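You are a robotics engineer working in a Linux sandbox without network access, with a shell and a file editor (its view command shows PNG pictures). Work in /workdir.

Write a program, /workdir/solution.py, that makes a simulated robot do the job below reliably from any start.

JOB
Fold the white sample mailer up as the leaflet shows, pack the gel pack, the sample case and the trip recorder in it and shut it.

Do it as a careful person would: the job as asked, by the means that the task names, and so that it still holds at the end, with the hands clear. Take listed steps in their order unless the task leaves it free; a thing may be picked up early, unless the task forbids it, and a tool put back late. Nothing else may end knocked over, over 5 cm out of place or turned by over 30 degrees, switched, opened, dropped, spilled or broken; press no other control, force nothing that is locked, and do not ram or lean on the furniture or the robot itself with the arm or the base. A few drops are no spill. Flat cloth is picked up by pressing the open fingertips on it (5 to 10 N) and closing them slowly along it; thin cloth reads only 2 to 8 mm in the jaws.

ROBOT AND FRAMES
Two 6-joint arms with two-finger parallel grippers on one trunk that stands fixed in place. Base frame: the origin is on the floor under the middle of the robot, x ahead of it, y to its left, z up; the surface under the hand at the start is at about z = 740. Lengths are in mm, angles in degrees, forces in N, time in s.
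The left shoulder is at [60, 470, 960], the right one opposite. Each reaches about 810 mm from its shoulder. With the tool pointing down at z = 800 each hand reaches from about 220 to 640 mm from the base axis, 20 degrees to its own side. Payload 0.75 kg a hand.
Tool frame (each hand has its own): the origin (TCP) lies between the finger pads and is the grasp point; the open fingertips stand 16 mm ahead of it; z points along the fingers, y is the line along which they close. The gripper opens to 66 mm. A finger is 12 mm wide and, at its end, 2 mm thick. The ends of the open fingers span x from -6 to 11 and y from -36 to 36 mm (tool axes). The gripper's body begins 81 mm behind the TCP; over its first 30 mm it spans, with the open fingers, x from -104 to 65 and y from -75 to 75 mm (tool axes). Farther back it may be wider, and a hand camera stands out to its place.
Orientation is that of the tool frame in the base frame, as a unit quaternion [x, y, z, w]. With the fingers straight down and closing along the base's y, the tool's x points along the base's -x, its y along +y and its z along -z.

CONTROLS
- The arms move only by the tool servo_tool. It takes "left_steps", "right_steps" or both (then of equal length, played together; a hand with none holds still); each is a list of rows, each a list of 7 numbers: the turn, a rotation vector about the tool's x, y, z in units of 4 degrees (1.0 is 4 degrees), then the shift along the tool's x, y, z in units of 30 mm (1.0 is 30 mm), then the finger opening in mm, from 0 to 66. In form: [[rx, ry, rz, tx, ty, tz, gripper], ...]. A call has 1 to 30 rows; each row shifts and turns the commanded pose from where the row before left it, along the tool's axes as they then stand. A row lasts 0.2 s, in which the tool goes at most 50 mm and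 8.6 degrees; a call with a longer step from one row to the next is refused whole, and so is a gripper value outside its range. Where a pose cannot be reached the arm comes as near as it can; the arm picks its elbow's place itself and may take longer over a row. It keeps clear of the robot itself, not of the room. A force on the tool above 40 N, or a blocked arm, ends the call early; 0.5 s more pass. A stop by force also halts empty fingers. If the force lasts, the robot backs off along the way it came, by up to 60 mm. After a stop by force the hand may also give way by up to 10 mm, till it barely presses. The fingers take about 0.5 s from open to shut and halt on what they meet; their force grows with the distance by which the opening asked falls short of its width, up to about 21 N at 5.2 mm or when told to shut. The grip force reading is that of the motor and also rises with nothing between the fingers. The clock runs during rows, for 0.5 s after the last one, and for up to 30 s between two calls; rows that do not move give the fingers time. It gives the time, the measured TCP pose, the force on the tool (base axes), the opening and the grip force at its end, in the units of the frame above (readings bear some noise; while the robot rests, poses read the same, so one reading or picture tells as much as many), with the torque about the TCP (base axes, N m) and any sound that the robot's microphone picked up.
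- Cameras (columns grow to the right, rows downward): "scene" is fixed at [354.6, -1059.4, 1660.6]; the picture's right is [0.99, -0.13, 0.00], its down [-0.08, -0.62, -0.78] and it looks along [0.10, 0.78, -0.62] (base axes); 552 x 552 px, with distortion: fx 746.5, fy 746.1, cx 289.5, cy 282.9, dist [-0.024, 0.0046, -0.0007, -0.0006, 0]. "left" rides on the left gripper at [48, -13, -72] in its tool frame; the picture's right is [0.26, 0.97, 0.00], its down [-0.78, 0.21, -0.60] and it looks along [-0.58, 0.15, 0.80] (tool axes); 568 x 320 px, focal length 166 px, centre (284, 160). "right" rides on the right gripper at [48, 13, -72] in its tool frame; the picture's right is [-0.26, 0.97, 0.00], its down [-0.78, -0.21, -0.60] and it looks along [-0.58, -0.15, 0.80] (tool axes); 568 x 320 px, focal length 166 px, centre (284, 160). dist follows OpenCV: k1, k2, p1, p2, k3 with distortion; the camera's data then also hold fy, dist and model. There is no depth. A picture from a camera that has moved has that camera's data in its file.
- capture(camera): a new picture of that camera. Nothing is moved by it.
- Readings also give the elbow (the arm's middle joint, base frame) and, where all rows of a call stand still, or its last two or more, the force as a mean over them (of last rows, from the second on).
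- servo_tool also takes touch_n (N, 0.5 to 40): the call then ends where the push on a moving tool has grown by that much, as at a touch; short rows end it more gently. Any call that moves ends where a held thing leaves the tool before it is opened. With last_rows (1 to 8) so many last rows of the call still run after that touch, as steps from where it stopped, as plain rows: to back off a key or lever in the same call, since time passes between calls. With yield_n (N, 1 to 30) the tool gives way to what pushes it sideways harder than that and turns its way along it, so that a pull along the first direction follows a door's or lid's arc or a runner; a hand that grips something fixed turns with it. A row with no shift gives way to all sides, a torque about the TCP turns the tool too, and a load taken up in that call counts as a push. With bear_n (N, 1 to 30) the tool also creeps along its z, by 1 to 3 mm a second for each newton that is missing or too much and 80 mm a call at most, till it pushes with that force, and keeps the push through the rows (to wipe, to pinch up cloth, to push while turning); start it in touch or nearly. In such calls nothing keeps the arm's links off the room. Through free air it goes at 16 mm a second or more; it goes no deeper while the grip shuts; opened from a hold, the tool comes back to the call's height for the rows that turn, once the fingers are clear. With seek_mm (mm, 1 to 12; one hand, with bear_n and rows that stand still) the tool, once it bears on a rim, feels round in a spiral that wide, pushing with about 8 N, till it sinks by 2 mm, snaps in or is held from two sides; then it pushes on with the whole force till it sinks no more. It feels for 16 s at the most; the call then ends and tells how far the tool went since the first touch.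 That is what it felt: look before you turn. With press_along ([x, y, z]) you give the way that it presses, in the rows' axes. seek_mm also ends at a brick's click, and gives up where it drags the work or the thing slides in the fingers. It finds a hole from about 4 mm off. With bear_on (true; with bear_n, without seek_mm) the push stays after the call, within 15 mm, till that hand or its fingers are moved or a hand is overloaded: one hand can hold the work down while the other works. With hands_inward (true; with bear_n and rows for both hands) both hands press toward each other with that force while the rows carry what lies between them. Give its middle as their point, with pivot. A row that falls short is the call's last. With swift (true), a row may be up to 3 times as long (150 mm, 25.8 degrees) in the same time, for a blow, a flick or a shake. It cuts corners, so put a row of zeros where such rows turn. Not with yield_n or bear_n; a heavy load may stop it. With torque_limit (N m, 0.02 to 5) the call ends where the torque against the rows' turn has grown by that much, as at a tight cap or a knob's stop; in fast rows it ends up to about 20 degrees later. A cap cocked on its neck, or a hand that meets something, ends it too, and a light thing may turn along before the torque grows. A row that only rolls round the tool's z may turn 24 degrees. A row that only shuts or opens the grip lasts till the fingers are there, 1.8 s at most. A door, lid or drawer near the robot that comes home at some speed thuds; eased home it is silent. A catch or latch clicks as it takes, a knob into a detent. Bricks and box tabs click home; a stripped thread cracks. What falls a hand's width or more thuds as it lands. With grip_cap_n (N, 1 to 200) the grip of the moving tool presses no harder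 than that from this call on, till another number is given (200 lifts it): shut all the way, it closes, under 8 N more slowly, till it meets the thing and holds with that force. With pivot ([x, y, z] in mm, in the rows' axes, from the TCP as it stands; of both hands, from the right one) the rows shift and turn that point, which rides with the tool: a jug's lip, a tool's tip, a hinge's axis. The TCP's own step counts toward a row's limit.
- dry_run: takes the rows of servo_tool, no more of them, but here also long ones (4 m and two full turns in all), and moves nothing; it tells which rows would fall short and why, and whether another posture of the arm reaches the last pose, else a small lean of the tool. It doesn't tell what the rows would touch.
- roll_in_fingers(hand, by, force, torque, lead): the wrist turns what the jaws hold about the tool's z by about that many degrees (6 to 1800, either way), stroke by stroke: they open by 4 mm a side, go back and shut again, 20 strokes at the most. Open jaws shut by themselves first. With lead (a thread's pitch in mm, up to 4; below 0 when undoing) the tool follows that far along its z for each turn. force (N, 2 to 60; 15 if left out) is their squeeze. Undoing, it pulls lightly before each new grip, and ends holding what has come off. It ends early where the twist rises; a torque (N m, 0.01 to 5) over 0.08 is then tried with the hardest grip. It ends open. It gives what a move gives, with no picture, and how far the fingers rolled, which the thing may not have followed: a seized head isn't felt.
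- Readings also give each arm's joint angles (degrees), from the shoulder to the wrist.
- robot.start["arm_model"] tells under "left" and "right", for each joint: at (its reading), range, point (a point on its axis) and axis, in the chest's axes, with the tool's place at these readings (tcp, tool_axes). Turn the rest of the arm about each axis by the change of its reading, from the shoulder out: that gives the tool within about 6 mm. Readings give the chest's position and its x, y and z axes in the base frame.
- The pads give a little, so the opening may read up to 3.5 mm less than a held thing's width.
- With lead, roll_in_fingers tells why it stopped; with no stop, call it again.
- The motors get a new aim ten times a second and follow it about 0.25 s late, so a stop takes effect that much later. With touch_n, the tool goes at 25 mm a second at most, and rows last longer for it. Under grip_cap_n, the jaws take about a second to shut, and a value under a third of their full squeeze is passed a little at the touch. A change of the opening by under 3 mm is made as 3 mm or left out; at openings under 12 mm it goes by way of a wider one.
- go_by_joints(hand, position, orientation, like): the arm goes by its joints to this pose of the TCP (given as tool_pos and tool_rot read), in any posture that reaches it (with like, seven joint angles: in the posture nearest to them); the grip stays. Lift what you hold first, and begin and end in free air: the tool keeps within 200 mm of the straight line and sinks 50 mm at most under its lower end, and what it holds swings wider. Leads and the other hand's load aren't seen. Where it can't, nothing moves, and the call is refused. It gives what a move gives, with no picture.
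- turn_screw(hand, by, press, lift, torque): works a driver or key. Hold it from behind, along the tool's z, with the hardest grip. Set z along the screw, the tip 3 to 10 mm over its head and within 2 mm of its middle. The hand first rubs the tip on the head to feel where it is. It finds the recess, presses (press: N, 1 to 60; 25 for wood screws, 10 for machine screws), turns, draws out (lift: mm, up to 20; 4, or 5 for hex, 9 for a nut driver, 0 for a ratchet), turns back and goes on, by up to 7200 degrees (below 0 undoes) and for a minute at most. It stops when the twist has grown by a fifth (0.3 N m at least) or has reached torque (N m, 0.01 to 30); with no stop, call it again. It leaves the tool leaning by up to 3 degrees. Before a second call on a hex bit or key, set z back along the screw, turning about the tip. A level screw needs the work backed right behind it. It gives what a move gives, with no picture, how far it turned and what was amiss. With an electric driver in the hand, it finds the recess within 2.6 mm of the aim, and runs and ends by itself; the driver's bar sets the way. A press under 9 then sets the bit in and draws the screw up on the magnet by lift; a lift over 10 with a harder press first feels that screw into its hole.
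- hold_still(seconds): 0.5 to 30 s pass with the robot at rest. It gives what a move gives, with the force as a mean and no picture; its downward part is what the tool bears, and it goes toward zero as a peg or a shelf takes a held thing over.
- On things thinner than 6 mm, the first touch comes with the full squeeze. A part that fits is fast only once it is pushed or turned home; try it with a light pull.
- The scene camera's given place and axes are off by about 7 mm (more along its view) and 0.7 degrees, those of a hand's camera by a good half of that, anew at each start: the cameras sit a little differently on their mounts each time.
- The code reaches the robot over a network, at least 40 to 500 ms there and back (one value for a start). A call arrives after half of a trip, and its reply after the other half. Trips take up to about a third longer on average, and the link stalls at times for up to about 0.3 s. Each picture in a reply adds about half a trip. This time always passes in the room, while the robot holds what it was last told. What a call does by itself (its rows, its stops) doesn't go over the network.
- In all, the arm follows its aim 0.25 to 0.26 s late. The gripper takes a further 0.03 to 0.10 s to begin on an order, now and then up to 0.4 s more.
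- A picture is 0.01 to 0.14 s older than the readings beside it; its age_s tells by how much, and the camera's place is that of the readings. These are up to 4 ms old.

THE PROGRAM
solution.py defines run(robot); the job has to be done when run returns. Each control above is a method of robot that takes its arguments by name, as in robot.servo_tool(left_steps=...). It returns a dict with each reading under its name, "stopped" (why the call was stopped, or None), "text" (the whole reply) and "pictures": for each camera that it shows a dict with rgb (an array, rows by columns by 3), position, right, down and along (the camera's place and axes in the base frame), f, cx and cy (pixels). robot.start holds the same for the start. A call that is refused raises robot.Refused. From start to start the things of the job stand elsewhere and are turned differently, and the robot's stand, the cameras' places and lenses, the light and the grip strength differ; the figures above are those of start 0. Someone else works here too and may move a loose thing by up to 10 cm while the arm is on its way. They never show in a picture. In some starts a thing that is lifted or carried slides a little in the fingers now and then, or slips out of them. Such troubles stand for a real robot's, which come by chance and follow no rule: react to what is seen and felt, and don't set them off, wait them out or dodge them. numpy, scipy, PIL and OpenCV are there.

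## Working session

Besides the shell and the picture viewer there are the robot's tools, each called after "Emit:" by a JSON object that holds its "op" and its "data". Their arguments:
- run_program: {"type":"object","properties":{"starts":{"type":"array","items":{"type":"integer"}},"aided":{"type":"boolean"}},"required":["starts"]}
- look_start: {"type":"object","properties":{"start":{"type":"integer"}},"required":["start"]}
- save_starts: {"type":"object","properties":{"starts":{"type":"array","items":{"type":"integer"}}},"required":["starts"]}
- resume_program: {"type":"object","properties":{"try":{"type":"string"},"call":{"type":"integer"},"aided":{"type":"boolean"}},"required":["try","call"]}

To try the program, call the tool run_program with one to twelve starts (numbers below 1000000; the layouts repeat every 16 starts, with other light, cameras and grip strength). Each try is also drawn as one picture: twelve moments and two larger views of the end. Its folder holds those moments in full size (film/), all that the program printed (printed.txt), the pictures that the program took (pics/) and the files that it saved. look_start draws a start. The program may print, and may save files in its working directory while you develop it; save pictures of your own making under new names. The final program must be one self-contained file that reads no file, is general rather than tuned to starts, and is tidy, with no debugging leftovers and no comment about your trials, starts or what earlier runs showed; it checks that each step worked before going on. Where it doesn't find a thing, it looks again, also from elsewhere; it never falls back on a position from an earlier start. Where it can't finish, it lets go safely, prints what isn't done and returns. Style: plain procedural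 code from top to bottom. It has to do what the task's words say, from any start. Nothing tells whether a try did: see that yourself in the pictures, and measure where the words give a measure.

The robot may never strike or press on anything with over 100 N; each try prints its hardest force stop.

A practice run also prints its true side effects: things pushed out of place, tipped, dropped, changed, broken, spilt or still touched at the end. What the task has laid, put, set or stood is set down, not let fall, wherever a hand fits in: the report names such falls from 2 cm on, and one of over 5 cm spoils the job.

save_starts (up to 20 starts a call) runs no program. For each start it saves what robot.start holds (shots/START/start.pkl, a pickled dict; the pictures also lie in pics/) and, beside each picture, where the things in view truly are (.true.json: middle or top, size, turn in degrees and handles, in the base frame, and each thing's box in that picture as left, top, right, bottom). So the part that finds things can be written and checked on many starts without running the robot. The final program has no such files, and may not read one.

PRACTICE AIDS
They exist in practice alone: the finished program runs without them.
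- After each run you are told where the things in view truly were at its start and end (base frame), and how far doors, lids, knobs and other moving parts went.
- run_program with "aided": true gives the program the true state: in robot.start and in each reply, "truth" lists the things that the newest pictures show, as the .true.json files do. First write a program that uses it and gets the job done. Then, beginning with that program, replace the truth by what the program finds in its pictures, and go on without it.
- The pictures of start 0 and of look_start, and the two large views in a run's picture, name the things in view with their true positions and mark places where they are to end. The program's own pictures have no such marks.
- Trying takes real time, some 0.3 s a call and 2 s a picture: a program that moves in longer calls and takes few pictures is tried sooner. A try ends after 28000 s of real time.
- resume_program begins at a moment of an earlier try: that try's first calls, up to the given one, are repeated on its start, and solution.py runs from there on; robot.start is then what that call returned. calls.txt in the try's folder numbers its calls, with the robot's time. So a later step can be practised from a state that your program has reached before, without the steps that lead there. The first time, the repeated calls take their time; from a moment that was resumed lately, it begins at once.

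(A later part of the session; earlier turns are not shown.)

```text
truly, parts that move: white sample mailer left lid wing turns from 90 (shut) to 0 (open) degrees: 0 at the start, -2.3 to 146.3 on the way, 87.5 at the end; white sample mailer right front ear turns from 90 (shut) to 0 (open) degrees: -0 at the start, -30.6 to 146.1 on the way, 89.5 at the end; white sample mailer lid turns from 90 (shut) to 0 (open) degrees: -0 at the start, -5.7 to 96.5 on the way, 96.4 at the end; white sample mailer left back ear turns from 90 (shut) to 0 (open) degrees: 0 at the start, -26 to 146 on the way, 89.3 at the end; white sample mailer lid flap turns from 90 (shut) to 0 (open) degrees: 0 at the start, -17.4 to 104.6 on the way, 83.1 at the end; white sample mailer right side turns from 90 (shut) to 0 (open) degrees: 0 at the start, 0 to 147.2 on the way, 89.9 at the end; white sample mailer back wall turns from 90 (shut) to 0 (open) degrees: -0 at the start, -0.8 to 90.7 on the way, 87.3 at the end; white sample mailer front wall turns from 90 (shut) to 0 (open) degrees: -0 at the start, -0.1 to 92 on the way, 89.3 at the end
The mailer is folded, packed and shut.

start 147: the program ran to its end; ended at 1276 s after 507 calls; force stops 0; side effects: none; picture: runs/082_start147/film.png
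truly, at the start (base frame, mm): white sample mailer middle [391.0, -35.0, 741.0], turned -17.0 degrees; gel pack middle [458.0, 293.0, 751.0], turned -65.0 degrees; white sample mailer inside top [391.0, -33.0, 743.0], turned -17.0 degrees; sample case middle [498.0, -301.0, 752.0], turned 46.0 degrees; trip recorder middle [362.0, -284.0, 749.0], turned -139.0 degrees; white sample mailer inner wall middle [354.0, -157.0, 741.0], turned to 0.0 degrees (shut 90.0, open 0.0); white sample mailer left lid wing middle [337.0, 142.0, 741.0], turned to 0.0 degrees (shut 90.0, open 0.0); white sample mailer wall top middle [361.0, -134.0, 741.0], turned to -0.0 degrees (shut 90.0, open 0.0); white sample mailer left back ear middle [305.0, 72.0, 741.0], turned to 0.0 degrees (shut 90.0, open 0.0); white sample mailer front wall middle [368.0, -110.0, 741.0], turned to -0.0 degrees (shut 90.0, open 0.0); white sample mailer lid middle [434.0, 110.0, 741.0], turned to -0.0 degrees (shut 90.0, open 0.0); white sample mailer right front ear middle [476.0, -144.0, 741.0], turned to -0.0 degrees (shut 90.0, open 0.0); white sample mailer back wall middle [413.0, 40.0, 741.0], turned to -0.0 degrees (shut 90.0, open 0.0); white sample mailer left side middle [282.0, -2.0, 741.0], turned to 0.0 degrees (shut 90.0, open 0.0); white sample mailer lid flap middle [454.0, 176.0, 741.0], turned to 0.0 degrees (shut 90.0, open 0.0); white sample mailer left front ear middle [259.0, -79.0, 741.0], turned to -0.0 degrees (shut 90.0, open 0.0)
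truly, at the end (base frame, mm): white sample mailer middle [428.0, -43.0, 741.0], turned 0.0 degrees; gel pack middle [376.0, -35.0, 754.0], turned 179.0 degrees; white sample mailer inside top [428.0, -41.0, 743.0], turned 0.0 degrees; sample case middle [426.0, -34.0, 755.0], turned -4.0 degrees; trip recorder middle [478.0, -34.0, 752.0], turned -2.0 degrees; white sample mailer left front ear middle [364.0, -97.0, 763.0], turned to 89.5 degrees (shut 90.0, open 0.0); white sample mailer wall top middle [428.0, -96.0, 784.0], turned to 91.4 degrees (shut 90.0, open 0.0); white sample mailer front wall middle [428.0, -100.0, 763.0], turned to 89.3 degrees (shut 90.0, open 0.0); white sample mailer inner wall middle [428.0, -92.0, 763.0], turned to 87.7 degrees (shut 90.0, open 0.0); white sample mailer left side middle [337.0, -43.0, 763.0], turned to 89.9 degrees (shut 90.0, open 0.0); white sample mailer left lid wing middle [340.0, -38.0, 766.0], turned to 87.5 degrees (shut 90.0, open 0.0); white sample mailer lid middle [428.0, -36.0, 781.0], turned to 96.4 degrees (shut 90.0, open 0.0); white sample mailer left back ear middle [361.0, 10.0, 763.0], turned to 89.4 degrees (shut 90.0, open 0.0); white sample mailer back wall middle [428.0, 15.0, 763.0], turned to 87.3 degrees (shut 90.0, open 0.0); white sample mailer right side middle [520.0, -42.0, 763.0], turned to 89.9 degrees (shut 90.0, open 0.0); white sample mailer right lid wing middle [516.0, -37.0, 766.0], turned to 87.5 degrees (shut 90.0, open 0.0)
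truly, parts that move: white sample mailer inner wall turns from 90 (shut) to 0 (open) degrees: 0 at the start, -1.2 to 111.1 on the way, 87.7 at the end; white sample mailer left lid wing turns from 90 (shut) to 0 (open) degrees: 0 at the start, -1.3 to 146.3 on the way, 87.5 at the end; white sample mailer wall top turns from 90 (shut) to 0 (open) degrees: -0 at the start, -0.1 to 98.2 on the way, 91.4 at the end; white sample mailer left back ear turns from 90 (shut) to 0 (open) degrees: 0 at the start, -30.6 to 146.4 on the way, 89.4 at the end; white sample mailer front wall turns from 90 (shut) to 0 (open) degrees: -0 at the start, -0.1 to 92.2 on the way, 89.3 at the end; white sample mailer lid turns from 90 (shut) to 0 (open) degrees: -0 at the start, -3.8 to 96.5 on the way, 96.4 at the end; white sample mailer right front ear turns from 90 (shut) to 0 (open) degrees: -0 at the start, -25.2 to 146.5 on the way, 89.5 at the end; white sample mailer back wall turns from 90 (shut) to 0 (open) degrees: -0 at the start, -1.4 to 90.6 on the way, 87.3 at the end
The mailer is folded, packed and shut.

start 148: the program ran to its end; ended at 1311 s after 476 calls; force stops 0; side effects: none; picture: runs/082_start148/film.png
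truly, at the start (base frame, mm): white sample mailer middle [412.0, 45.0, 741.0], turned -176.0 degrees; gel pack middle [509.0, 309.0, 751.0], turned -161.0 degrees; white sample mailer inside top [413.0, 44.0, 743.0], turned -176.0 degrees; sample case middle [687.0, -293.0, 752.0], turned 123.0 degrees; trip recorder middle [435.0, -330.0, 749.0], turned 149.0 degrees; white sample mailer right lid wing middle [320.0, -115.0, 741.0], turned to 0.0 degrees (shut 90.0, open 0.0); white sample mailer lid flap middle [427.0, -174.0, 741.0], turned to 0.0 degrees (shut 90.0, open 0.0); white sample mailer lid middle [422.0, -105.0, 741.0], turned to -0.0 degrees (shut 90.0, open 0.0); white sample mailer right back ear middle [305.0, -39.0, 741.0], turned to 0.0 degrees (shut 90.0, open 0.0); white sample mailer right front ear middle [295.0, 118.0, 741.0], turned to -0.0 degrees (shut 90.0, open 0.0); white sample mailer front wall middle [407.0, 124.0, 741.0], turned to -0.0 degrees (shut 90.0, open 0.0); white sample mailer back wall middle [418.0, -33.0, 741.0], turned to -0.0 degrees (shut 90.0, open 0.0); white sample mailer wall top middle [406.0, 148.0, 741.0], turned to -0.0 degrees (shut 90.0, open 0.0); white sample mailer inner wall middle [404.0, 173.0, 741.0], turned to 0.0 degrees (shut 90.0, open 0.0); white sample mailer right side middle [300.0, 38.0, 741.0], turned to 0.0 degrees (shut 90.0, open 0.0); white sample mailer left lid wing middle [525.0, -101.0, 741.0], turned to 0.0 degrees (shut 90.0, open 0.0)
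truly, at the end (base frame, mm): white sample mailer middle [432.0, -50.0, 741.0], turned -1.0 degrees; gel pack middle [376.0, -42.0, 754.0], turned -2.0 degrees; white sample mailer inside top [432.0, -49.0, 743.0], turned -1.0 degrees; sample case middle [423.0, -41.0, 755.0], turned -3.0 degrees; trip recorder middle [481.0, -43.0, 752.0], turned -6.0 degrees; white sample mailer left front ear middle [367.0, -103.0, 763.0], turned to 89.5 degrees (shut 90.0, open 0.0); white sample mailer wall top middle [432.0, -104.0, 784.0], turned to 90.8 degrees (shut 90.0, open 0.0); white sample mailer front wall middle [432.0, -107.0, 763.0], turned to 89.3 degrees (shut 90.0, open 0.0); white sample mailer inner wall middle [432.0, -100.0, 763.0], turned to 88.3 degrees (shut 90.0, open 0.0); white sample mailer left side middle [341.0, -49.0, 763.0], turned to 89.9 degrees (shut 90.0, open 0.0); white sample mailer left lid wing middle [344.0, -44.0, 766.0], turned to 87.5 degrees (shut 90.0, open 0.0); white sample mailer lid middle [432.0, -43.0, 781.0], turned to 96.4 degrees (shut 90.0, open 0.0); white sample mailer left back ear middle [365.0, 4.0, 763.0], turned to 89.4 degrees (shut 90.0, open 0.0); white sample mailer back wall middle [433.0, 7.0, 763.0], turned to 87.3 degrees (shut 90.0, open 0.0); white sample mailer right side middle [524.0, -51.0, 763.0], turned to 89.9 degrees (shut 90.0, open 0.0); white sample mailer right lid wing middle [520.0, -45.0, 766.0], turned to 87.5 degrees (shut 90.0, open 0.0)
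truly, parts that move: white sample mailer right lid wing turns from 90 (shut) to 0 (open) degrees: 0 at the start, -0.6 to 149.4 on the way, 87.5 at the end; white sample mailer lid flap turns from 90 (shut) to 0 (open) degrees: 0 at the start, -17.8 to 104.3 on the way, 83 at the end; white sample mailer lid turns from 90 (shut) to 0 (open) degrees: -0 at the start, -4.5 to 96.5 on the way, 96.4 at the end; white sample mailer right back ear turns from 90 (shut) to 0 (open) degrees: 0 at the start, -28.2 to 145.6 on the way, 89.3 at the end; white sample mailer right front ear turns from 90 (shut) to 0 (open) degrees: -0 at the start, -28.3 to 146.3 on the way, 89.6 at the end; white sample mailer front wall turns from 90 (shut) to 0 (open) degrees: -0 at the start, -0.1 to 91.7 on the way, 89.3 at the end; white sample mailer back wall turns from 90 (shut) to 0 (open) degrees: -0 at the start, -1.4 to 90.7 on the way, 87.3 at the end; white sample mailer wall top turns from 90 (shut) to 0 (open) degrees: -0 at the start, -0.1 to 98.1 on the way, 90.8 at the end
The mailer is folded, packed and shut.

start 149: the program ran to its end; ended at 1185 s after 470 calls; force stops 0; side effects: none; picture: runs/082_start149/film.png
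truly, at the start (base frame, mm): white sample mailer middle [461.0, -30.0, 741.0], turned -9.0 degrees; gel pack middle [395.0, 380.0, 751.0], turned -162.0 degrees; white sample mailer inside top [461.0, -28.0, 743.0], turned -9.0 degrees; sample case middle [540.0, -251.0, 752.0], turned 103.0 degrees; trip recorder middle [274.0, -225.0, 749.0], turned -16.0 degrees; white sample mailer left front ear middle [337.0, -92.0, 741.0], turned to -0.0 degrees (shut 90.0, open 0.0); white sample mailer left lid wing middle [383.0, 138.0, 741.0], turned to 0.0 degrees (shut 90.0, open 0.0); white sample mailer left back ear middle [361.0, 64.0, 741.0], turned to 0.0 degrees (shut 90.0, open 0.0); white sample mailer inner wall middle [441.0, -156.0, 741.0], turned to 0.0 degrees (shut 90.0, open 0.0); white sample mailer wall top middle [445.0, -132.0, 741.0], turned to -0.0 degrees (shut 90.0, open 0.0); white sample mailer front wall middle [449.0, -107.0, 741.0], turned to -0.0 degrees (shut 90.0, open 0.0); white sample mailer left side middle [349.0, -12.0, 741.0], turned to 0.0 degrees (shut 90.0, open 0.0); white sample mailer lid middle [484.0, 120.0, 741.0], turned to -0.0 degrees (shut 90.0, open 0.0); white sample mailer back wall middle [473.0, 47.0, 741.0], turned to -0.0 degrees (shut 90.0, open 0.0); white sample mailer lid flap middle [495.0, 187.0, 741.0], turned to 0.0 degrees (shut 90.0, open 0.0); white sample mailer right front ear middle [560.0, -127.0, 741.0], turned to -0.0 degrees (shut 90.0, open 0.0)
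truly, at the end (base frame, mm): white sample mailer middle [428.0, -47.0, 741.0], turned 0.0 degrees; gel pack middle [377.0, -40.0, 754.0], turned -1.0 degrees; white sample mailer inside top [428.0, -46.0, 743.0], turned 0.0 degrees; sample case middle [422.0, -40.0, 755.0], turned 0.0 degrees; trip recorder middle [479.0, -38.0, 752.0], turned 178.0 degrees; white sample mailer wall top middle [428.0, -101.0, 785.0], turned to 89.8 degrees (shut 90.0, open 0.0); white sample mailer front wall middle [428.0, -104.0, 763.0], turned to 89.3 degrees (shut 90.0, open 0.0); white sample mailer inner wall middle [428.0, -97.0, 763.0], turned to 89.2 degrees (shut 90.0, open 0.0); white sample mailer lid flap middle [428.0, -92.0, 761.0], turned to 83.0 degrees (shut 90.0, open 0.0); white sample mailer left side middle [337.0, -47.0, 763.0], turned to 89.9 degrees (shut 90.0, open 0.0); white sample mailer left lid wing middle [340.0, -41.0, 766.0], turned to 87.5 degrees (shut 90.0, open 0.0); white sample mailer lid middle [428.0, -40.0, 781.0], turned to 96.4 degrees (shut 90.0, open 0.0); white sample mailer left back ear middle [361.0, 7.0, 763.0], turned to 89.3 degrees (shut 90.0, open 0.0); white sample mailer back wall middle [428.0, 10.0, 763.0], turned to 87.3 degrees (shut 90.0, open 0.0); white sample mailer right side middle [520.0, -48.0, 763.0], turned to 89.9 degrees (shut 90.0, open 0.0); white sample mailer right lid wing middle [516.0, -42.0, 766.0], turned to 87.5 degrees (shut 90.0, open 0.0)
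truly, parts that move: white sample mailer left front ear turns from 90 (shut) to 0 (open) degrees: -0 at the start, -27.9 to 146.5 on the way, 89.5 at the end; white sample mailer left lid wing turns from 90 (shut) to 0 (open) degrees: 0 at the start, -1.2 to 146.5 on the way, 87.5 at the end; white sample mailer left back ear turns from 90 (shut) to 0 (open) degrees: 0 at the start, -27.9 to 146.4 on the way, 89.3 at the end; white sample mailer inner wall turns from 90 (shut) to 0 (open) degrees: 0 at the start, 0 to 111.1 on the way, 89.2 at the end; white sample mailer wall top turns from 90 (shut) to 0 (open) degrees: -0 at the start, -0.1 to 98.2 on the way, 89.8 at the end; white sample mailer front wall turns from 90 (shut) to 0 (open) degrees: -0 at the start, -0.1 to 92.2 on the way, 89.3 at the end; white sample mailer left side turns from 90 (shut) to 0 (open) degrees: 0 at the start, 0 to 146.3 on the way, 89.9 at the end; white sample mailer lid turns from 90 (shut) to 0 (open) degrees: -0 at the start, -1.9 to 96.5 on the way, 96.4 at the end
The mailer is folded, packed and shut.

start 150: the program ran to its end; ended at 1384 s after 463 calls; force stops 0; side effects: none; picture: runs/082_start150/film.png
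truly, at the start (base frame, mm): white sample mailer middle [419.0, 45.0, 741.0], turned -156.0 degrees; gel pack middle [404.0, 300.0, 751.0], turned 131.0 degrees; white sample mailer inside top [419.0, 44.0, 743.0], turned -156.0 degrees; sample case middle [384.0, -262.0, 752.0], turned -138.0 degrees; trip recorder middle [487.0, -329.0, 749.0], turned -108.0 degrees; white sample mailer wall top middle [378.0, 140.0, 741.0], turned to -0.0 degrees (shut 90.0, open 0.0); white sample mailer front wall middle [387.0, 117.0, 741.0], turned to -0.0 degrees (shut 90.0, open 0.0); white sample mailer inner wall middle [368.0, 162.0, 741.0], turned to 0.0 degrees (shut 90.0, open 0.0); white sample mailer right front ear middle [283.0, 74.0, 741.0], turned to -0.0 degrees (shut 90.0, open 0.0); white sample mailer right side middle [315.0, 0.0, 741.0], turned to 0.0 degrees (shut 90.0, open 0.0); white sample mailer right back ear middle [346.0, -71.0, 741.0], turned to 0.0 degrees (shut 90.0, open 0.0); white sample mailer left front ear middle [490.0, 164.0, 741.0], turned to -0.0 degrees (shut 90.0, open 0.0); white sample mailer right lid wing middle [386.0, -136.0, 741.0], turned to 0.0 degrees (shut 90.0, open 0.0); white sample mailer back wall middle [450.0, -26.0, 741.0], turned to -0.0 degrees (shut 90.0, open 0.0); white sample mailer left side middle [522.0, 91.0, 741.0], turned to 0.0 degrees (shut 90.0, open 0.0); white sample mailer left back ear middle [553.0, 19.0, 741.0], turned to 0.0 degrees (shut 90.0, open 0.0)
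truly, at the end (base frame, mm): white sample mailer middle [428.0, -52.0, 741.0], turned 0.0 degrees; gel pack middle [375.0, -45.0, 754.0], turned -2.0 degrees; white sample mailer inside top [428.0, -50.0, 743.0], turned 0.0 degrees; sample case middle [421.0, -43.0, 755.0], turned -1.0 degrees; trip recorder middle [478.0, -43.0, 752.0], turned -2.0 degrees; white sample mailer wall top middle [428.0, -105.0, 785.0], turned to 86.4 degrees (shut 90.0, open 0.0); white sample mailer front wall middle [428.0, -109.0, 763.0], turned to 89.3 degrees (shut 90.0, open 0.0); white sample mailer inner wall middle [428.0, -101.0, 764.0], turned to 92.7 degrees (shut 90.0, open 0.0); white sample mailer left side middle [336.0, -52.0, 763.0], turned to 89.9 degrees (shut 90.0, open 0.0); white sample mailer left lid wing middle [340.0, -46.0, 766.0], turned to 87.5 degrees (shut 90.0, open 0.0); white sample mailer lid middle [428.0, -45.0, 781.0], turned to 96.4 degrees (shut 90.0, open 0.0); white sample mailer left back ear middle [360.0, 2.0, 763.0], turned to 89.3 degrees (shut 90.0, open 0.0); white sample mailer back wall middle [427.0, 6.0, 763.0], turned to 87.3 degrees (shut 90.0, open 0.0); white sample mailer right side middle [519.0, -51.0, 763.0], turned to 89.9 degrees (shut 90.0, open 0.0); white sample mailer right lid wing middle [515.0, -46.0, 766.0], turned to 87.5 degrees (shut 90.0, open 0.0); white sample mailer right back ear middle [495.0, 2.0, 763.0], turned to 89.3 degrees (shut 90.0, open 0.0)
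truly, parts that move: white sample mailer wall top turns from 90 (shut) to 0 (open) degrees: -0 at the start, -0.1 to 98.3 on the way, 86.4 at the end; white sample mailer front wall turns from 90 (shut) to 0 (open) degrees: -0 at the start, -0.1 to 92 on the way, 89.3 at the end; white sample mailer inner wall turns from 90 (shut) to 0 (open) degrees: 0 at the start, 0 to 109.3 on the way, 92.7 at the end; white sample mailer right front ear turns from 90 (shut) to 0 (open) degrees: -0 at the start, -27.9 to 146.6 on the way, 89.5 at the end; white sample mailer right side turns from 90 (shut) to 0 (open) degrees: 0 at the start, 0 to 146.5 on the way, 89.9 at the end; white sample mailer right back ear turns from 90 (shut) to 0 (open) degrees: 0 at the start, -27.9 to 146.4 on the way, 89.3 at the end; white sample mailer left front ear turns from 90 (shut) to 0 (open) degrees: -0 at the start, -27.2 to 146.4 on the way, 89.5 at the end; white sample mailer right lid wing turns from 90 (shut) to 0 (open) degrees: 0 at the start, -0.5 to 149 on the way, 87.5 at the end
The mailer is folded, packed and shut.

start 151: the program ran to its end; ended at 1292 s after 460 calls; force stops 0; side effects: none; picture: runs/082_start151/film.png
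truly, at the start (base frame, mm): white sample mailer middle [462.0, -33.0, 741.0], turned 80.0 degrees; gel pack middle [458.0, 300.0, 751.0], turned -63.0 degrees; white sample mailer inside top [461.0, -33.0, 743.0], turned 80.0 degrees; sample case middle [432.0, -278.0, 752.0], turned -121.0 degrees; trip recorder middle [518.0, -373.0, 749.0], turned -42.0 degrees; white sample mailer lid flap middle [246.0, 4.0, 741.0], turned to -0.0 degrees (shut 90.0, open 0.0); white sample mailer lid middle [313.0, -7.0, 741.0], turned to -0.0 degrees (shut 90.0, open 0.0); white sample mailer right lid wing middle [328.0, 94.0, 741.0], turned to 0.0 degrees (shut 90.0, open 0.0); white sample mailer back wall middle [385.0, -20.0, 741.0], turned to -0.0 degrees (shut 90.0, open 0.0); white sample mailer right back ear middle [405.0, 92.0, 741.0], turned to 0.0 degrees (shut 90.0, open 0.0); white sample mailer left back ear middle [367.0, -131.0, 741.0], turned to 0.0 degrees (shut 90.0, open 0.0); white sample mailer left lid wing middle [294.0, -108.0, 741.0], turned to 0.0 degrees (shut 90.0, open 0.0); white sample mailer left side middle [443.0, -144.0, 741.0], turned to 0.0 degrees (shut 90.0, open 0.0); white sample mailer right side middle [482.0, 79.0, 741.0], turned to 0.0 degrees (shut 90.0, open 0.0); white sample mailer left front ear middle [522.0, -158.0, 741.0], turned to -0.0 degrees (shut 90.0, open 0.0); white sample mailer front wall middle [540.0, -46.0, 741.0], turned to -0.0 degrees (shut 90.0, open 0.0)
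truly, at the end (base frame, mm): white sample mailer middle [434.0, -42.0, 741.0], turned 1.0 degrees; gel pack middle [384.0, -34.0, 754.0], turned 179.0 degrees; white sample mailer inside top [434.0, -41.0, 743.0], turned 1.0 degrees; sample case middle [429.0, -34.0, 755.0], turned 1.0 degrees; trip recorder middle [485.0, -33.0, 752.0], turned 179.0 degrees; white sample mailer wall top middle [434.0, -96.0, 785.0], turned to 90.5 degrees (shut 90.0, open 0.0); white sample mailer front wall middle [435.0, -99.0, 763.0], turned to 89.3 degrees (shut 90.0, open 0.0); white sample mailer inner wall middle [434.0, -92.0, 763.0], turned to 88.5 degrees (shut 90.0, open 0.0); white sample mailer left side middle [342.0, -44.0, 763.0], turned to 89.9 degrees (shut 90.0, open 0.0); white sample mailer left lid wing middle [346.0, -38.0, 766.0], turned to 87.5 degrees (shut 90.0, open 0.0); white sample mailer lid middle [434.0, -35.0, 781.0], turned to 96.4 degrees (shut 90.0, open 0.0); white sample mailer left back ear middle [366.0, 10.0, 763.0], turned to 89.3 degrees (shut 90.0, open 0.0); white sample mailer back wall middle [433.0, 15.0, 763.0], turned to 87.3 degrees (shut 90.0, open 0.0); white sample mailer right side middle [525.0, -41.0, 763.0], turned to 89.9 degrees (shut 90.0, open 0.0); white sample mailer right lid wing middle [521.0, -35.0, 766.0], turned to 87.5 degrees (shut 90.0, open 0.0); white sample mailer right back ear middle [500.0, 12.0, 763.0], turned to 89.3 degrees (shut 90.0, open 0.0)
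truly, parts that move: white sample mailer lid flap turns from 90 (shut) to 0 (open) degrees: -0 at the start, -21.2 to 107.3 on the way, 83 at the end; white sample mailer lid turns from 90 (shut) to 0 (open) degrees: -0 at the start, -0.1 to 96.5 on the way, 96.4 at the end; white sample mailer right lid wing turns from 90 (shut) to 0 (open) degrees: 0 at the start, -0.5 to 150 on the way, 87.5 at the end; white sample mailer back wall turns from 90 (shut) to 0 (open) degrees: -0 at the start, -1 to 90.6 on the way, 87.3 at the end; white sample mailer right back ear turns from 90 (shut) to 0 (open) degrees: 0 at the start, -34.8 to 145.4 on the way, 89.3 at the end; white sample mailer left back ear turns from 90 (shut) to 0 (open) degrees: 0 at the start, -28.3 to 146.6 on the way, 89.3 at the end; white sample mailer left lid wing turns from 90 (shut) to 0 (open) degrees: 0 at the start, -1.1 to 146 on the way, 87.5 at the end; white sample mailer left side turns from 90 (shut) to 0 (open) degrees: 0 at the start, -0.1 to 146.7 on the way, 89.9 at the end
The mailer is folded, packed and shut.

start 152: the program ran to its end; ended at 1124 s after 440 calls; force stops 0; side effects: none; picture: runs/082_start152/film.png
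truly, at the start (base frame, mm): white sample mailer middle [425.0, -4.0, 741.0], turned -177.0 degrees; gel pack middle [634.0, 300.0, 751.0], turned -144.0 degrees; white sample mailer inside top [425.0, -6.0, 743.0], turned -177.0 degrees; sample case middle [555.0, -348.0, 752.0], turned 13.0 degrees; trip recorder middle [647.0, -151.0, 749.0], turned -116.0 degrees; white sample mailer right front ear middle [308.0, 71.0, 741.0], turned to -0.0 degrees (shut 90.0, open 0.0); white sample mailer wall top middle [420.0, 99.0, 741.0], turned to -0.0 degrees (shut 90.0, open 0.0); white sample mailer inner wall middle [419.0, 123.0, 741.0], turned to 0.0 degrees (shut 90.0, open 0.0); white sample mailer front wall middle [421.0, 74.0, 741.0], turned to -0.0 degrees (shut 90.0, open 0.0); white sample mailer right side middle [312.0, -10.0, 741.0], turned to 0.0 degrees (shut 90.0, open 0.0); white sample mailer right lid wing middle [329.0, -163.0, 741.0], turned to 0.0 degrees (shut 90.0, open 0.0); white sample mailer lid flap middle [435.0, -224.0, 741.0], turned to 0.0 degrees (shut 90.0, open 0.0); white sample mailer lid middle [432.0, -155.0, 741.0], turned to -0.0 degrees (shut 90.0, open 0.0); white sample mailer right back ear middle [315.0, -87.0, 741.0], turned to 0.0 degrees (shut 90.0, open 0.0); white sample mailer left front ear middle [534.0, 81.0, 741.0], turned to -0.0 degrees (shut 90.0, open 0.0); white sample mailer back wall middle [428.0, -83.0, 741.0], turned to -0.0 degrees (shut 90.0, open 0.0)
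truly, at the end (base frame, mm): white sample mailer middle [425.0, -43.0, 741.0], turned 0.0 degrees; gel pack middle [370.0, -36.0, 754.0], turned -2.0 degrees; white sample mailer inside top [425.0, -41.0, 743.0], turned 0.0 degrees; sample case middle [416.0, -35.0, 755.0], turned -2.0 degrees; trip recorder middle [475.0, -34.0, 752.0], turned 179.0 degrees; white sample mailer wall top middle [425.0, -96.0, 785.0], turned to 90.0 degrees (shut 90.0, open 0.0); white sample mailer front wall middle [425.0, -100.0, 763.0], turned to 89.3 degrees (shut 90.0, open 0.0); white sample mailer inner wall middle [425.0, -93.0, 763.0], turned to 89.0 degrees (shut 90.0, open 0.0); white sample mailer left side middle [333.0, -44.0, 763.0], turned to 89.9 degrees (shut 90.0, open 0.0); white sample mailer left lid wing middle [337.0, -38.0, 766.0], turned to 87.5 degrees (shut 90.0, open 0.0); white sample mailer lid middle [425.0, -36.0, 781.0], turned to 96.4 degrees (shut 90.0, open 0.0); white sample mailer left back ear middle [357.0, 10.0, 763.0], turned to 89.3 degrees (shut 90.0, open 0.0); white sample mailer back wall middle [425.0, 15.0, 763.0], turned to 87.3 degrees (shut 90.0, open 0.0); white sample mailer right side middle [517.0, -42.0, 763.0], turned to 89.9 degrees (shut 90.0, open 0.0); white sample mailer right lid wing middle [513.0, -36.0, 766.0], turned to 87.5 degrees (shut 90.0, open 0.0); white sample mailer right back ear middle [492.0, 11.0, 763.0], turned to 89.3 degrees (shut 90.0, open 0.0)
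truly, parts that move: white sample mailer right front ear turns from 90 (shut) to 0 (open) degrees: -0 at the start, -35.4 to 146.3 on the way, 89.5 at the end; white sample mailer wall top turns from 90 (shut) to 0 (open) degrees: -0 at the start, -0.2 to 98.2 on the way, 90 at the end; white sample mailer inner wall turns from 90 (shut) to 0 (open) degrees: 0 at the start, 0 to 111.4 on the way, 89 at the end; white sample mailer front wall turns from 90 (shut) to 0 (open) degrees: -0 at the start, -0.1 to 91.6 on the way, 89.3 at the end; white sample mailer right side turns from 90 (shut) to 0 (open) degrees: 0 at the start, 0 to 148.3 on the way, 89.9 at the end; white sample mailer right lid wing turns from 90 (shut) to 0 (open) degrees: 0 at the start, 0 to 150.3 on the way, 87.5 at the end; white sample mailer lid flap turns from 90 (shut) to 0 (open) degrees: 0 at the start, -18.7 to 105.9 on the way, 83 at the end; white sample mailer lid turns from 90 (shut) to 0 (open) degrees: -0 at the start, -4.2 to 96.5 on the way, 96.4 at the end
The mailer is folded, packed and shut.

start 153: the program ran to its end; ended at 482 s after 196 calls; force stops 0; side effects: none; picture: runs/082_start153/film.png
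truly, at the start (base frame, mm): white sample mailer middle [446.0, 132.0, 741.0], turned 178.0 degrees; gel pack middle [332.0, 322.0, 751.0], turned 46.0 degrees; white sample mailer inside top [446.0, 130.0, 743.0], turned 178.0 degrees; sample case middle [635.0, -225.0, 752.0], turned -142.0 degrees; trip recorder middle [462.0, -342.0, 749.0], turned 3.0 degrees; white sample mailer wall top middle [450.0, 235.0, 741.0], turned to -0.0 degrees (shut 90.0, open 0.0); white sample mailer inner wall middle [451.0, 260.0, 741.0], turned to 0.0 degrees (shut 90.0, open 0.0); white sample mailer front wall middle [449.0, 210.0, 741.0], turned to -0.0 degrees (shut 90.0, open 0.0); white sample mailer right lid wing middle [337.0, -17.0, 741.0], turned to 0.0 degrees (shut 90.0, open 0.0); white sample mailer lid flap middle [437.0, -88.0, 741.0], turned to 0.0 degrees (shut 90.0, open 0.0); white sample mailer right front ear middle [336.0, 217.0, 741.0], turned to -0.0 degrees (shut 90.0, open 0.0); white sample mailer lid middle [440.0, -19.0, 741.0], turned to -0.0 degrees (shut 90.0, open 0.0); white sample mailer left front ear middle [562.0, 208.0, 741.0], turned to -0.0 degrees (shut 90.0, open 0.0); white sample mailer right side middle [333.0, 137.0, 741.0], turned to 0.0 degrees (shut 90.0, open 0.0); white sample mailer right back ear middle [330.0, 59.0, 741.0], turned to 0.0 degrees (shut 90.0, open 0.0); white sample mailer left side middle [559.0, 127.0, 741.0], turned to 0.0 degrees (shut 90.0, open 0.0)
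truly, at the end (base frame, mm): white sample mailer middle [446.0, 132.0, 741.0], turned 178.0 degrees; gel pack middle [377.0, 441.0, 751.0], turned 179.0 degrees; white sample mailer inside top [446.0, 130.0, 743.0], turned 178.0 degrees; sample case middle [524.0, -216.0, 762.0], turned -139.0 degrees; trip recorder middle [479.0, -450.0, 749.0], turned -179.0 degrees; white sample mailer right front ear middle [336.0, 217.0, 741.0], turned to -0.0 degrees (shut 90.0, open 0.0); white sample mailer inner wall middle [451.0, 260.0, 741.0], turned to 0.0 degrees (shut 90.0, open 0.0); white sample mailer wall top middle [450.0, 235.0, 741.0], turned to -0.0 degrees (shut 90.0, open 0.0); white sample mailer front wall middle [449.0, 210.0, 741.0], turned to -0.0 degrees (shut 90.0, open 0.0); white sample mailer right side middle [333.0, 137.0, 741.0], turned to 0.0 degrees (shut 90.0, open 0.0); white sample mailer lid flap middle [437.0, -88.0, 741.0], turned to 0.0 degrees (shut 90.0, open 0.0); white sample mailer left front ear middle [562.0, 208.0, 741.0], turned to -0.0 degrees (shut 90.0, open 0.0); white sample mailer right back ear middle [330.0, 59.0, 741.0], turned to 0.0 degrees (shut 90.0, open 0.0); white sample mailer back wall middle [443.0, 54.0, 741.0], turned to -0.0 degrees (shut 90.0, open 0.0); white sample mailer left side middle [559.0, 127.0, 741.0], turned to 0.0 degrees (shut 90.0, open 0.0); white sample mailer right lid wing middle [337.0, -17.0, 741.0], turned to 0.0 degrees (shut 90.0, open 0.0)
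truly, parts that move: white sample mailer wall top turns from 90 (shut) to 0 (open) degrees: -0 at the start, -0 to -0 on the way, -0 at the end; white sample mailer inner wall turns from 90 (shut) to 0 (open) degrees: 0 at the start, 0 to 0 on the way, 0 at the end; white sample mailer front wall turns from 90 (shut) to 0 (open) degrees: -0 at the start, -0 to -0 on the way, -0 at the end; white sample mailer right lid wing turns from 90 (shut) to 0 (open) degrees: 0 at the start, 0 to 0 on the way, 0 at the end; white sample mailer lid flap turns from 90 (shut) to 0 (open) degrees: 0 at the start, 0 to 0 on the way, 0 at the end; white sample mailer right front ear turns from 90 (shut) to 0 (open) degrees: -0 at the start, -0 to -0 on the way, -0 at the end; white sample mailer lid turns from 90 (shut) to 0 (open) degrees: -0 at the start, -0 to -0 on the way, -0 at the end; white sample mailer left front ear turns from 90 (shut) to 0 (open) degrees: -0 at the start, -0 to -0 on the way, -0 at the end
Beginning a step again because the sample case does not get out of the way.
Beginning a step again because the sample case does not get out of the way.
Given up because the sample case does not get out of the way. Not done: fold the mailer, pack the gel pack, pack the sample case, pack the trip recorder, shut the mailer.

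start 154: the program ran to its end; ended at 1173 s after 457 calls; force stops 0; side effects: none; picture: runs/082_start154/film.png
truly, at the start (base frame, mm): white sample mailer middle [291.0, 32.0, 741.0], turned -57.0 degrees; gel pack middle [428.0, 337.0, 751.0], turned -124.0 degrees; white sample mailer inside top [292.0, 33.0, 743.0], turned -57.0 degrees; sample case middle [580.0, -257.0, 752.0], turned -26.0 degrees; trip recorder middle [245.0, -246.0, 749.0], turned -13.0 degrees; white sample mailer left lid wing middle [365.0, 201.0, 741.0], turned to 0.0 degrees (shut 90.0, open 0.0); white sample mailer lid middle [418.0, 113.0, 741.0], turned to -0.0 degrees (shut 90.0, open 0.0); white sample mailer back wall middle [357.0, 74.0, 741.0], turned to -0.0 degrees (shut 90.0, open 0.0); white sample mailer lid flap middle [476.0, 150.0, 741.0], turned to 0.0 degrees (shut 90.0, open 0.0); white sample mailer left back ear middle [295.0, 169.0, 741.0], turned to 0.0 degrees (shut 90.0, open 0.0); white sample mailer right lid wing middle [475.0, 28.0, 741.0], turned to 0.0 degrees (shut 90.0, open 0.0); white sample mailer left side middle [230.0, 127.0, 741.0], turned to 0.0 degrees (shut 90.0, open 0.0); white sample mailer right front ear middle [284.0, -107.0, 741.0], turned to -0.0 degrees (shut 90.0, open 0.0); white sample mailer right back ear middle [417.0, -21.0, 741.0], turned to 0.0 degrees (shut 90.0, open 0.0); white sample mailer right side middle [352.0, -63.0, 741.0], turned to 0.0 degrees (shut 90.0, open 0.0); white sample mailer front wall middle [225.0, -10.0, 741.0], turned to -0.0 degrees (shut 90.0, open 0.0)
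truly, at the end (base frame, mm): white sample mailer middle [427.0, -40.0, 741.0], turned 0.0 degrees; gel pack middle [373.0, -34.0, 754.0], turned 178.0 degrees; white sample mailer inside top [427.0, -39.0, 743.0], turned 0.0 degrees; sample case middle [420.0, -35.0, 755.0], turned 176.0 degrees; trip recorder middle [477.0, -33.0, 752.0], turned 179.0 degrees; white sample mailer wall top middle [427.0, -94.0, 785.0], turned to 88.4 degrees (shut 90.0, open 0.0); white sample mailer front wall middle [427.0, -97.0, 763.0], turned to 89.3 degrees (shut 90.0, open 0.0); white sample mailer inner wall middle [427.0, -90.0, 764.0], turned to 90.8 degrees (shut 90.0, open 0.0); white sample mailer lid flap middle [427.0, -85.0, 761.0], turned to 83.0 degrees (shut 90.0, open 0.0); white sample mailer left side middle [335.0, -41.0, 763.0], turned to 89.9 degrees (shut 90.0, open 0.0); white sample mailer left lid wing middle [339.0, -35.0, 766.0], turned to 87.5 degrees (shut 90.0, open 0.0); white sample mailer lid middle [427.0, -33.0, 781.0], turned to 96.4 degrees (shut 90.0, open 0.0); white sample mailer left back ear middle [359.0, 13.0, 763.0], turned to 89.3 degrees (shut 90.0, open 0.0); white sample mailer back wall middle [426.0, 17.0, 763.0], turned to 87.3 degrees (shut 90.0, open 0.0); white sample mailer right side middle [518.0, -40.0, 763.0], turned to 89.9 degrees (shut 90.0, open 0.0); white sample mailer right lid wing middle [514.0, -34.0, 766.0], turned to 87.5 degrees (shut 90.0, open 0.0)
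truly, parts that move: white sample mailer left lid wing turns from 90 (shut) to 0 (open) degrees: 0 at the start, -1.3 to 146.7 on the way, 87.5 at the end; white sample mailer lid turns from 90 (shut) to 0 (open) degrees: -0 at the start, -3.9 to 96.5 on the way, 96.4 at the end; white sample mailer back wall turns from 90 (shut) to 0 (open) degrees: -0 at the start, -1.7 to 90.7 on the way, 87.3 at the end; white sample mailer lid flap turns from 90 (shut) to 0 (open) degrees: 0 at the start, -17.3 to 105.4 on the way, 83 at the end; white sample mailer left back ear turns from 90 (shut) to 0 (open) degrees: 0 at the start, -31.4 to 146.1 on the way, 89.3 at the end; white sample mailer right lid wing turns from 90 (shut) to 0 (open) degrees: 0 at the start, -0.2 to 148 on the way, 87.5 at the end; white sample mailer left side turns from 90 (shut) to 0 (open) degrees: 0 at the start, -0.1 to 147.4 on the way, 89.9 at the end; white sample mailer right front ear turns from 90 (shut) to 0 (open) degrees: -0 at the start, -26.8 to 147.1 on the way, 89.5 at the end
The mailer is folded, packed and shut.

start 155: the program ran to its end; ended at 1168 s after 455 calls; force stops 0; side effects: none; picture: runs/082_start155/film.png
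truly, at the start (base frame, mm): white sample mailer middle [428.0, 15.0, 741.0], turned -10.0 degrees; gel pack middle [493.0, 303.0, 751.0], turned 84.0 degrees; white sample mailer inside top [429.0, 17.0, 743.0], turned -10.0 degrees; sample case middle [618.0, -248.0, 752.0], turned -77.0 degrees; trip recorder middle [455.0, -215.0, 749.0], turned -50.0 degrees; white sample mailer inner wall middle [407.0, -111.0, 741.0], turned to 0.0 degrees (shut 90.0, open 0.0); white sample mailer wall top middle [411.0, -87.0, 741.0], turned to -0.0 degrees (shut 90.0, open 0.0); white sample mailer front wall middle [415.0, -62.0, 741.0], turned to -0.0 degrees (shut 90.0, open 0.0); white sample mailer right front ear middle [526.0, -83.0, 741.0], turned to -0.0 degrees (shut 90.0, open 0.0); white sample mailer left back ear middle [330.0, 110.0, 741.0], turned to 0.0 degrees (shut 90.0, open 0.0); white sample mailer left lid wing middle [353.0, 184.0, 741.0], turned to 0.0 degrees (shut 90.0, open 0.0); white sample mailer left front ear middle [304.0, -45.0, 741.0], turned to -0.0 degrees (shut 90.0, open 0.0); white sample mailer left side middle [317.0, 34.0, 741.0], turned to 0.0 degrees (shut 90.0, open 0.0); white sample mailer back wall middle [441.0, 92.0, 741.0], turned to -0.0 degrees (shut 90.0, open 0.0); white sample mailer lid middle [453.0, 164.0, 741.0], turned to -0.0 degrees (shut 90.0, open 0.0); white sample mailer right side middle [540.0, -4.0, 741.0], turned to 0.0 degrees (shut 90.0, open 0.0)
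truly, at the end (base frame, mm): white sample mailer middle [424.0, -38.0, 741.0], turned 1.0 degrees; gel pack middle [371.0, -31.0, 754.0], turned -1.0 degrees; white sample mailer inside top [424.0, -36.0, 743.0], turned 1.0 degrees; sample case middle [417.0, -32.0, 755.0], turned 178.0 degrees; trip recorder middle [475.0, -26.0, 752.0], turned -179.0 degrees; white sample mailer wall top middle [425.0, -91.0, 785.0], turned to 86.3 degrees (shut 90.0, open 0.0); white sample mailer front wall middle [425.0, -95.0, 763.0], turned to 89.3 degrees (shut 90.0, open 0.0); white sample mailer inner wall middle [425.0, -88.0, 764.0], turned to 92.7 degrees (shut 90.0, open 0.0); white sample mailer lid flap middle [424.0, -83.0, 761.0], turned to 83.1 degrees (shut 90.0, open 0.0); white sample mailer left side middle [332.0, -39.0, 763.0], turned to 89.9 degrees (shut 90.0, open 0.0); white sample mailer left lid wing middle [336.0, -34.0, 766.0], turned to 87.5 degrees (shut 90.0, open 0.0); white sample mailer lid middle [424.0, -31.0, 781.0], turned to 96.4 degrees (shut 90.0, open 0.0); white sample mailer left back ear middle [356.0, 15.0, 763.0], turned to 89.3 degrees (shut 90.0, open 0.0); white sample mailer back wall middle [423.0, 20.0, 763.0], turned to 87.3 degrees (shut 90.0, open 0.0); white sample mailer right side middle [515.0, -37.0, 763.0], turned to 89.9 degrees (shut 90.0, open 0.0); white sample mailer right lid wing middle [511.0, -31.0, 766.0], turned to 87.5 degrees (shut 90.0, open 0.0)
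truly, parts that move: white sample mailer inner wall turns from 90 (shut) to 0 (open) degrees: 0 at the start, 0 to 111.6 on the way, 92.7 at the end; white sample mailer wall top turns from 90 (shut) to 0 (open) degrees: -0 at the start, -0.3 to 98.1 on the way, 86.3 at the end; white sample mailer front wall turns from 90 (shut) to 0 (open) degrees: -0 at the start, -0.1 to 92.2 on the way, 89.3 at the end; white sample mailer right front ear turns from 90 (shut) to 0 (open) degrees: -0 at the start, -26.8 to 145.9 on the way, 89.5 at the end; white sample mailer left back ear turns from 90 (shut) to 0 (open) degrees: 0 at the start, -30.7 to 146.2 on the way, 89.3 at the end; white sample mailer left lid wing turns from 90 (shut) to 0 (open) degrees: 0 at the start, -1.3 to 144.5 on the way, 87.5 at the end; white sample mailer left front ear turns from 90 (shut) to 0 (open) degrees: -0 at the start, -30.8 to 146.5 on the way, 89.5 at the end; white sample mailer left side turns from 90 (shut) to 0 (open) degrees: 0 at the start, 0 to 147.2 on the way, 89.9 at the end
The mailer is folded, packed and shut.
```

View /workdir/runs/082_start153/film.png

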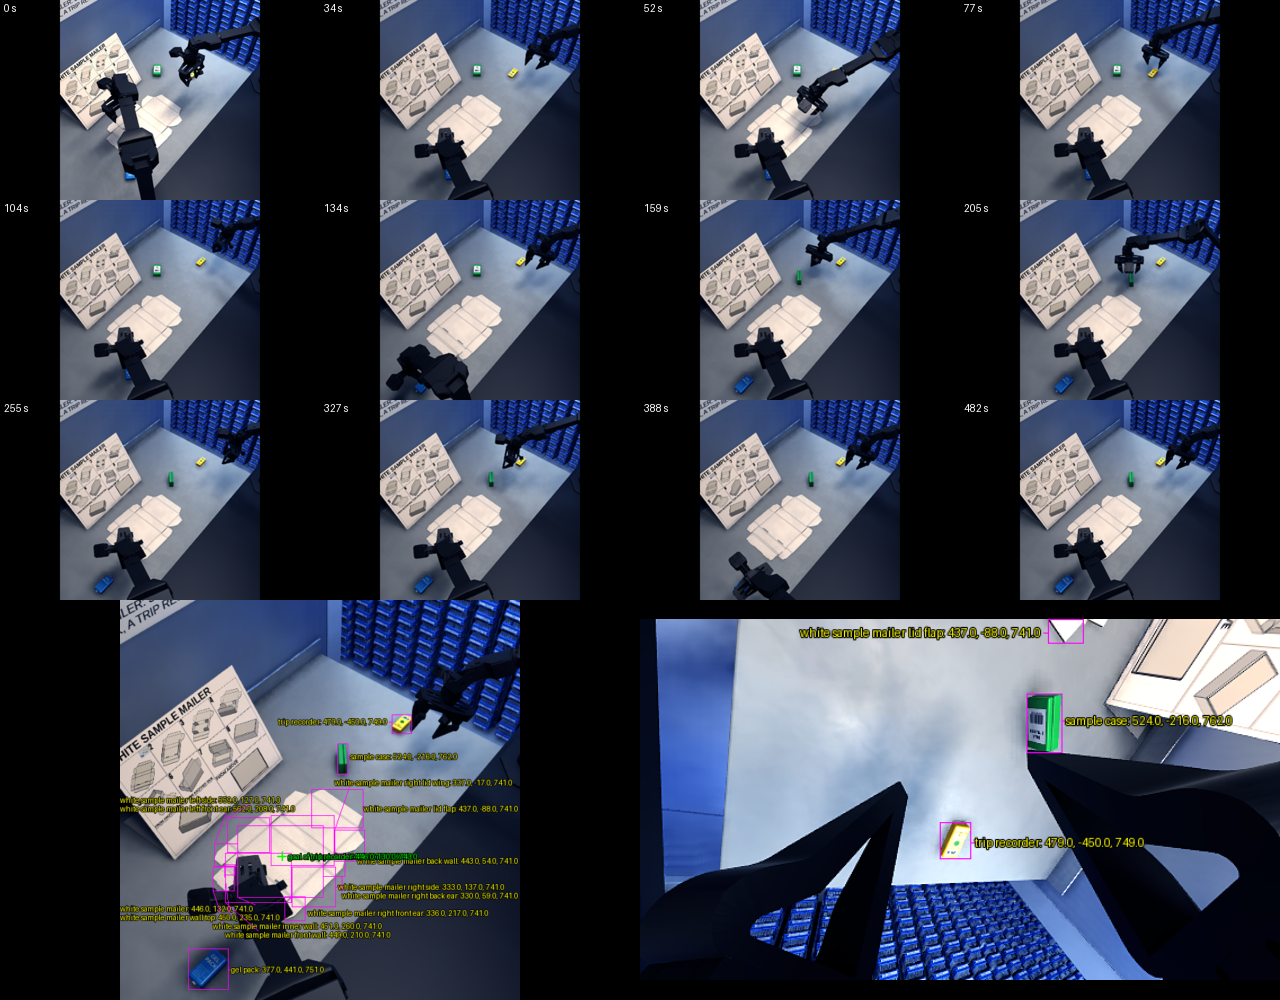

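```bash
cd /workdir && cut -c1-260 runs/082_start153/calls.txt | sed -n 1,110p; ls runs/082_start153/pics | head -60
```

```text
1 9.0 s servo_tool
2 13.6 s servo_tool
3 13.6 s capture
4 18.9 s servo_tool
5 19.0 s capture
6 22.4 s servo_tool
7 22.4 s capture
8 27.6 s servo_tool
9 27.7 s capture
10 34.1 s servo_tool
11 39.1 s servo_tool
12 39.1 s capture
13 43.9 s servo_tool
14 43.9 s capture
15 47.1 s servo_tool
16 47.2 s capture
17 52.4 s servo_tool
18 52.5 s capture
19 59.3 s servo_tool
20 59.3 s capture
21 64.0 s servo_tool
22 64.1 s capture
23 68.2 s servo_tool
24 72.0 s servo_tool
25 72.0 s capture
26 77.4 s servo_tool
27 77.5 s capture
28 79.6 s servo_tool
29 81.1 s servo_tool
30 82.7 s servo_tool
31 83.9 s servo_tool
32 90.5 s servo_tool
33 92.2 s servo_tool
34 92.3 s capture
35 94.6 s servo_tool
36 95.8 s servo_tool
37 97.3 s servo_tool
38 99.3 s servo_tool
39 103.9 s servo_tool
40 104.0 s capture
41 107.6 s servo_tool
42 111.6 s servo_tool
43 111.6 s capture
44 114.3 s servo_tool
45 114.3 s capture
46 116.5 s servo_tool
47 118.1 s servo_tool
48 119.6 s servo_tool
49 120.8 s servo_tool
50 127.0 s servo_tool
51 127.1 s capture
52 129.5 s servo_tool
53 130.7 s servo_tool
54 132.2 s servo_tool
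55 134.2 s servo_tool
56 139.0 s servo_tool
57 139.0 s capture
58 142.7 s servo_tool
59 146.7 s servo_tool
60 146.8 s capture
61 151.1 s servo_tool
62 153.8 s servo_tool
63 156.6 s servo_tool
64 159.4 s servo_tool
65 163.6 s servo_tool
66 163.7 s capture
67 167.9 s servo_tool
68 170.7 s servo_tool
69 173.4 s servo_tool
70 176.0 s servo_tool
71 180.2 s servo_tool
72 180.3 s capture
73 185.5 s servo_tool
74 185.6 s capture
75 190.8 s servo_tool
76 190.8 s capture
77 195.2 s servo_tool
78 195.3 s capture
79 199.7 s servo_tool
80 199.8 s capture
81 204.9 s servo_tool
82 205.0 s capture
83 210.1 s servo_tool
84 210.1 s capture
85 215.5 s servo_tool
86 215.5 s capture
87 220.8 s servo_tool
88 220.9 s capture
89 226.0 s servo_tool
90 226.1 s capture
91 231.2 s servo_tool
92 231.2 s capture
93 235.6 s servo_tool
94 235.6 s capture
95 237.6 s servo_tool
96 239.4 s servo_tool
97 242.1 s servo_tool
98 242.2 s capture
99 247.1 s servo_tool
100 247.2 s capture
101 251.2 s servo_tool
102 255.2 s servo_tool
103 255.3 s capture
104 257.8 s servo_tool
105 257.8 s capture
106 261.4 s servo_tool
107 264.8 s servo_tool
108 264.8 s capture
109 268.5 s servo_tool
110 272.9 s servo_tool
000_left.json
000_left.png
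000_right.json
000_right.png
000_scene.json
000_scene.png
004_left.json
004_left.png
007_left.json
007_left.png
009_left.json
009_left.png
012_left.json
012_left.png
016_right.json
016_right.png
019_right.json
019_right.png
022_right.json
022_right.png
025_right.json
025_right.png
028_scene.json
028_scene.png
030_left.json
030_left.png
034_right.json
034_right.png
037_right.json
037_right.png
046_right.json
046_right.png
054_right.json
054_right.png
058_left.json
058_left.png
060_left.json
060_left.png
068_left.json
068_left.png
075_left.json
075_left.png
079_right.json
079_right.png
087_right.json
087_right.png
095_right.json
095_right.png
097_right.json
097_right.png
100_right.json
100_right.png
102_right.json
102_right.png
104_right.json
104_right.png
107_right.json
107_right.png
109_right.json
109_right.png
```

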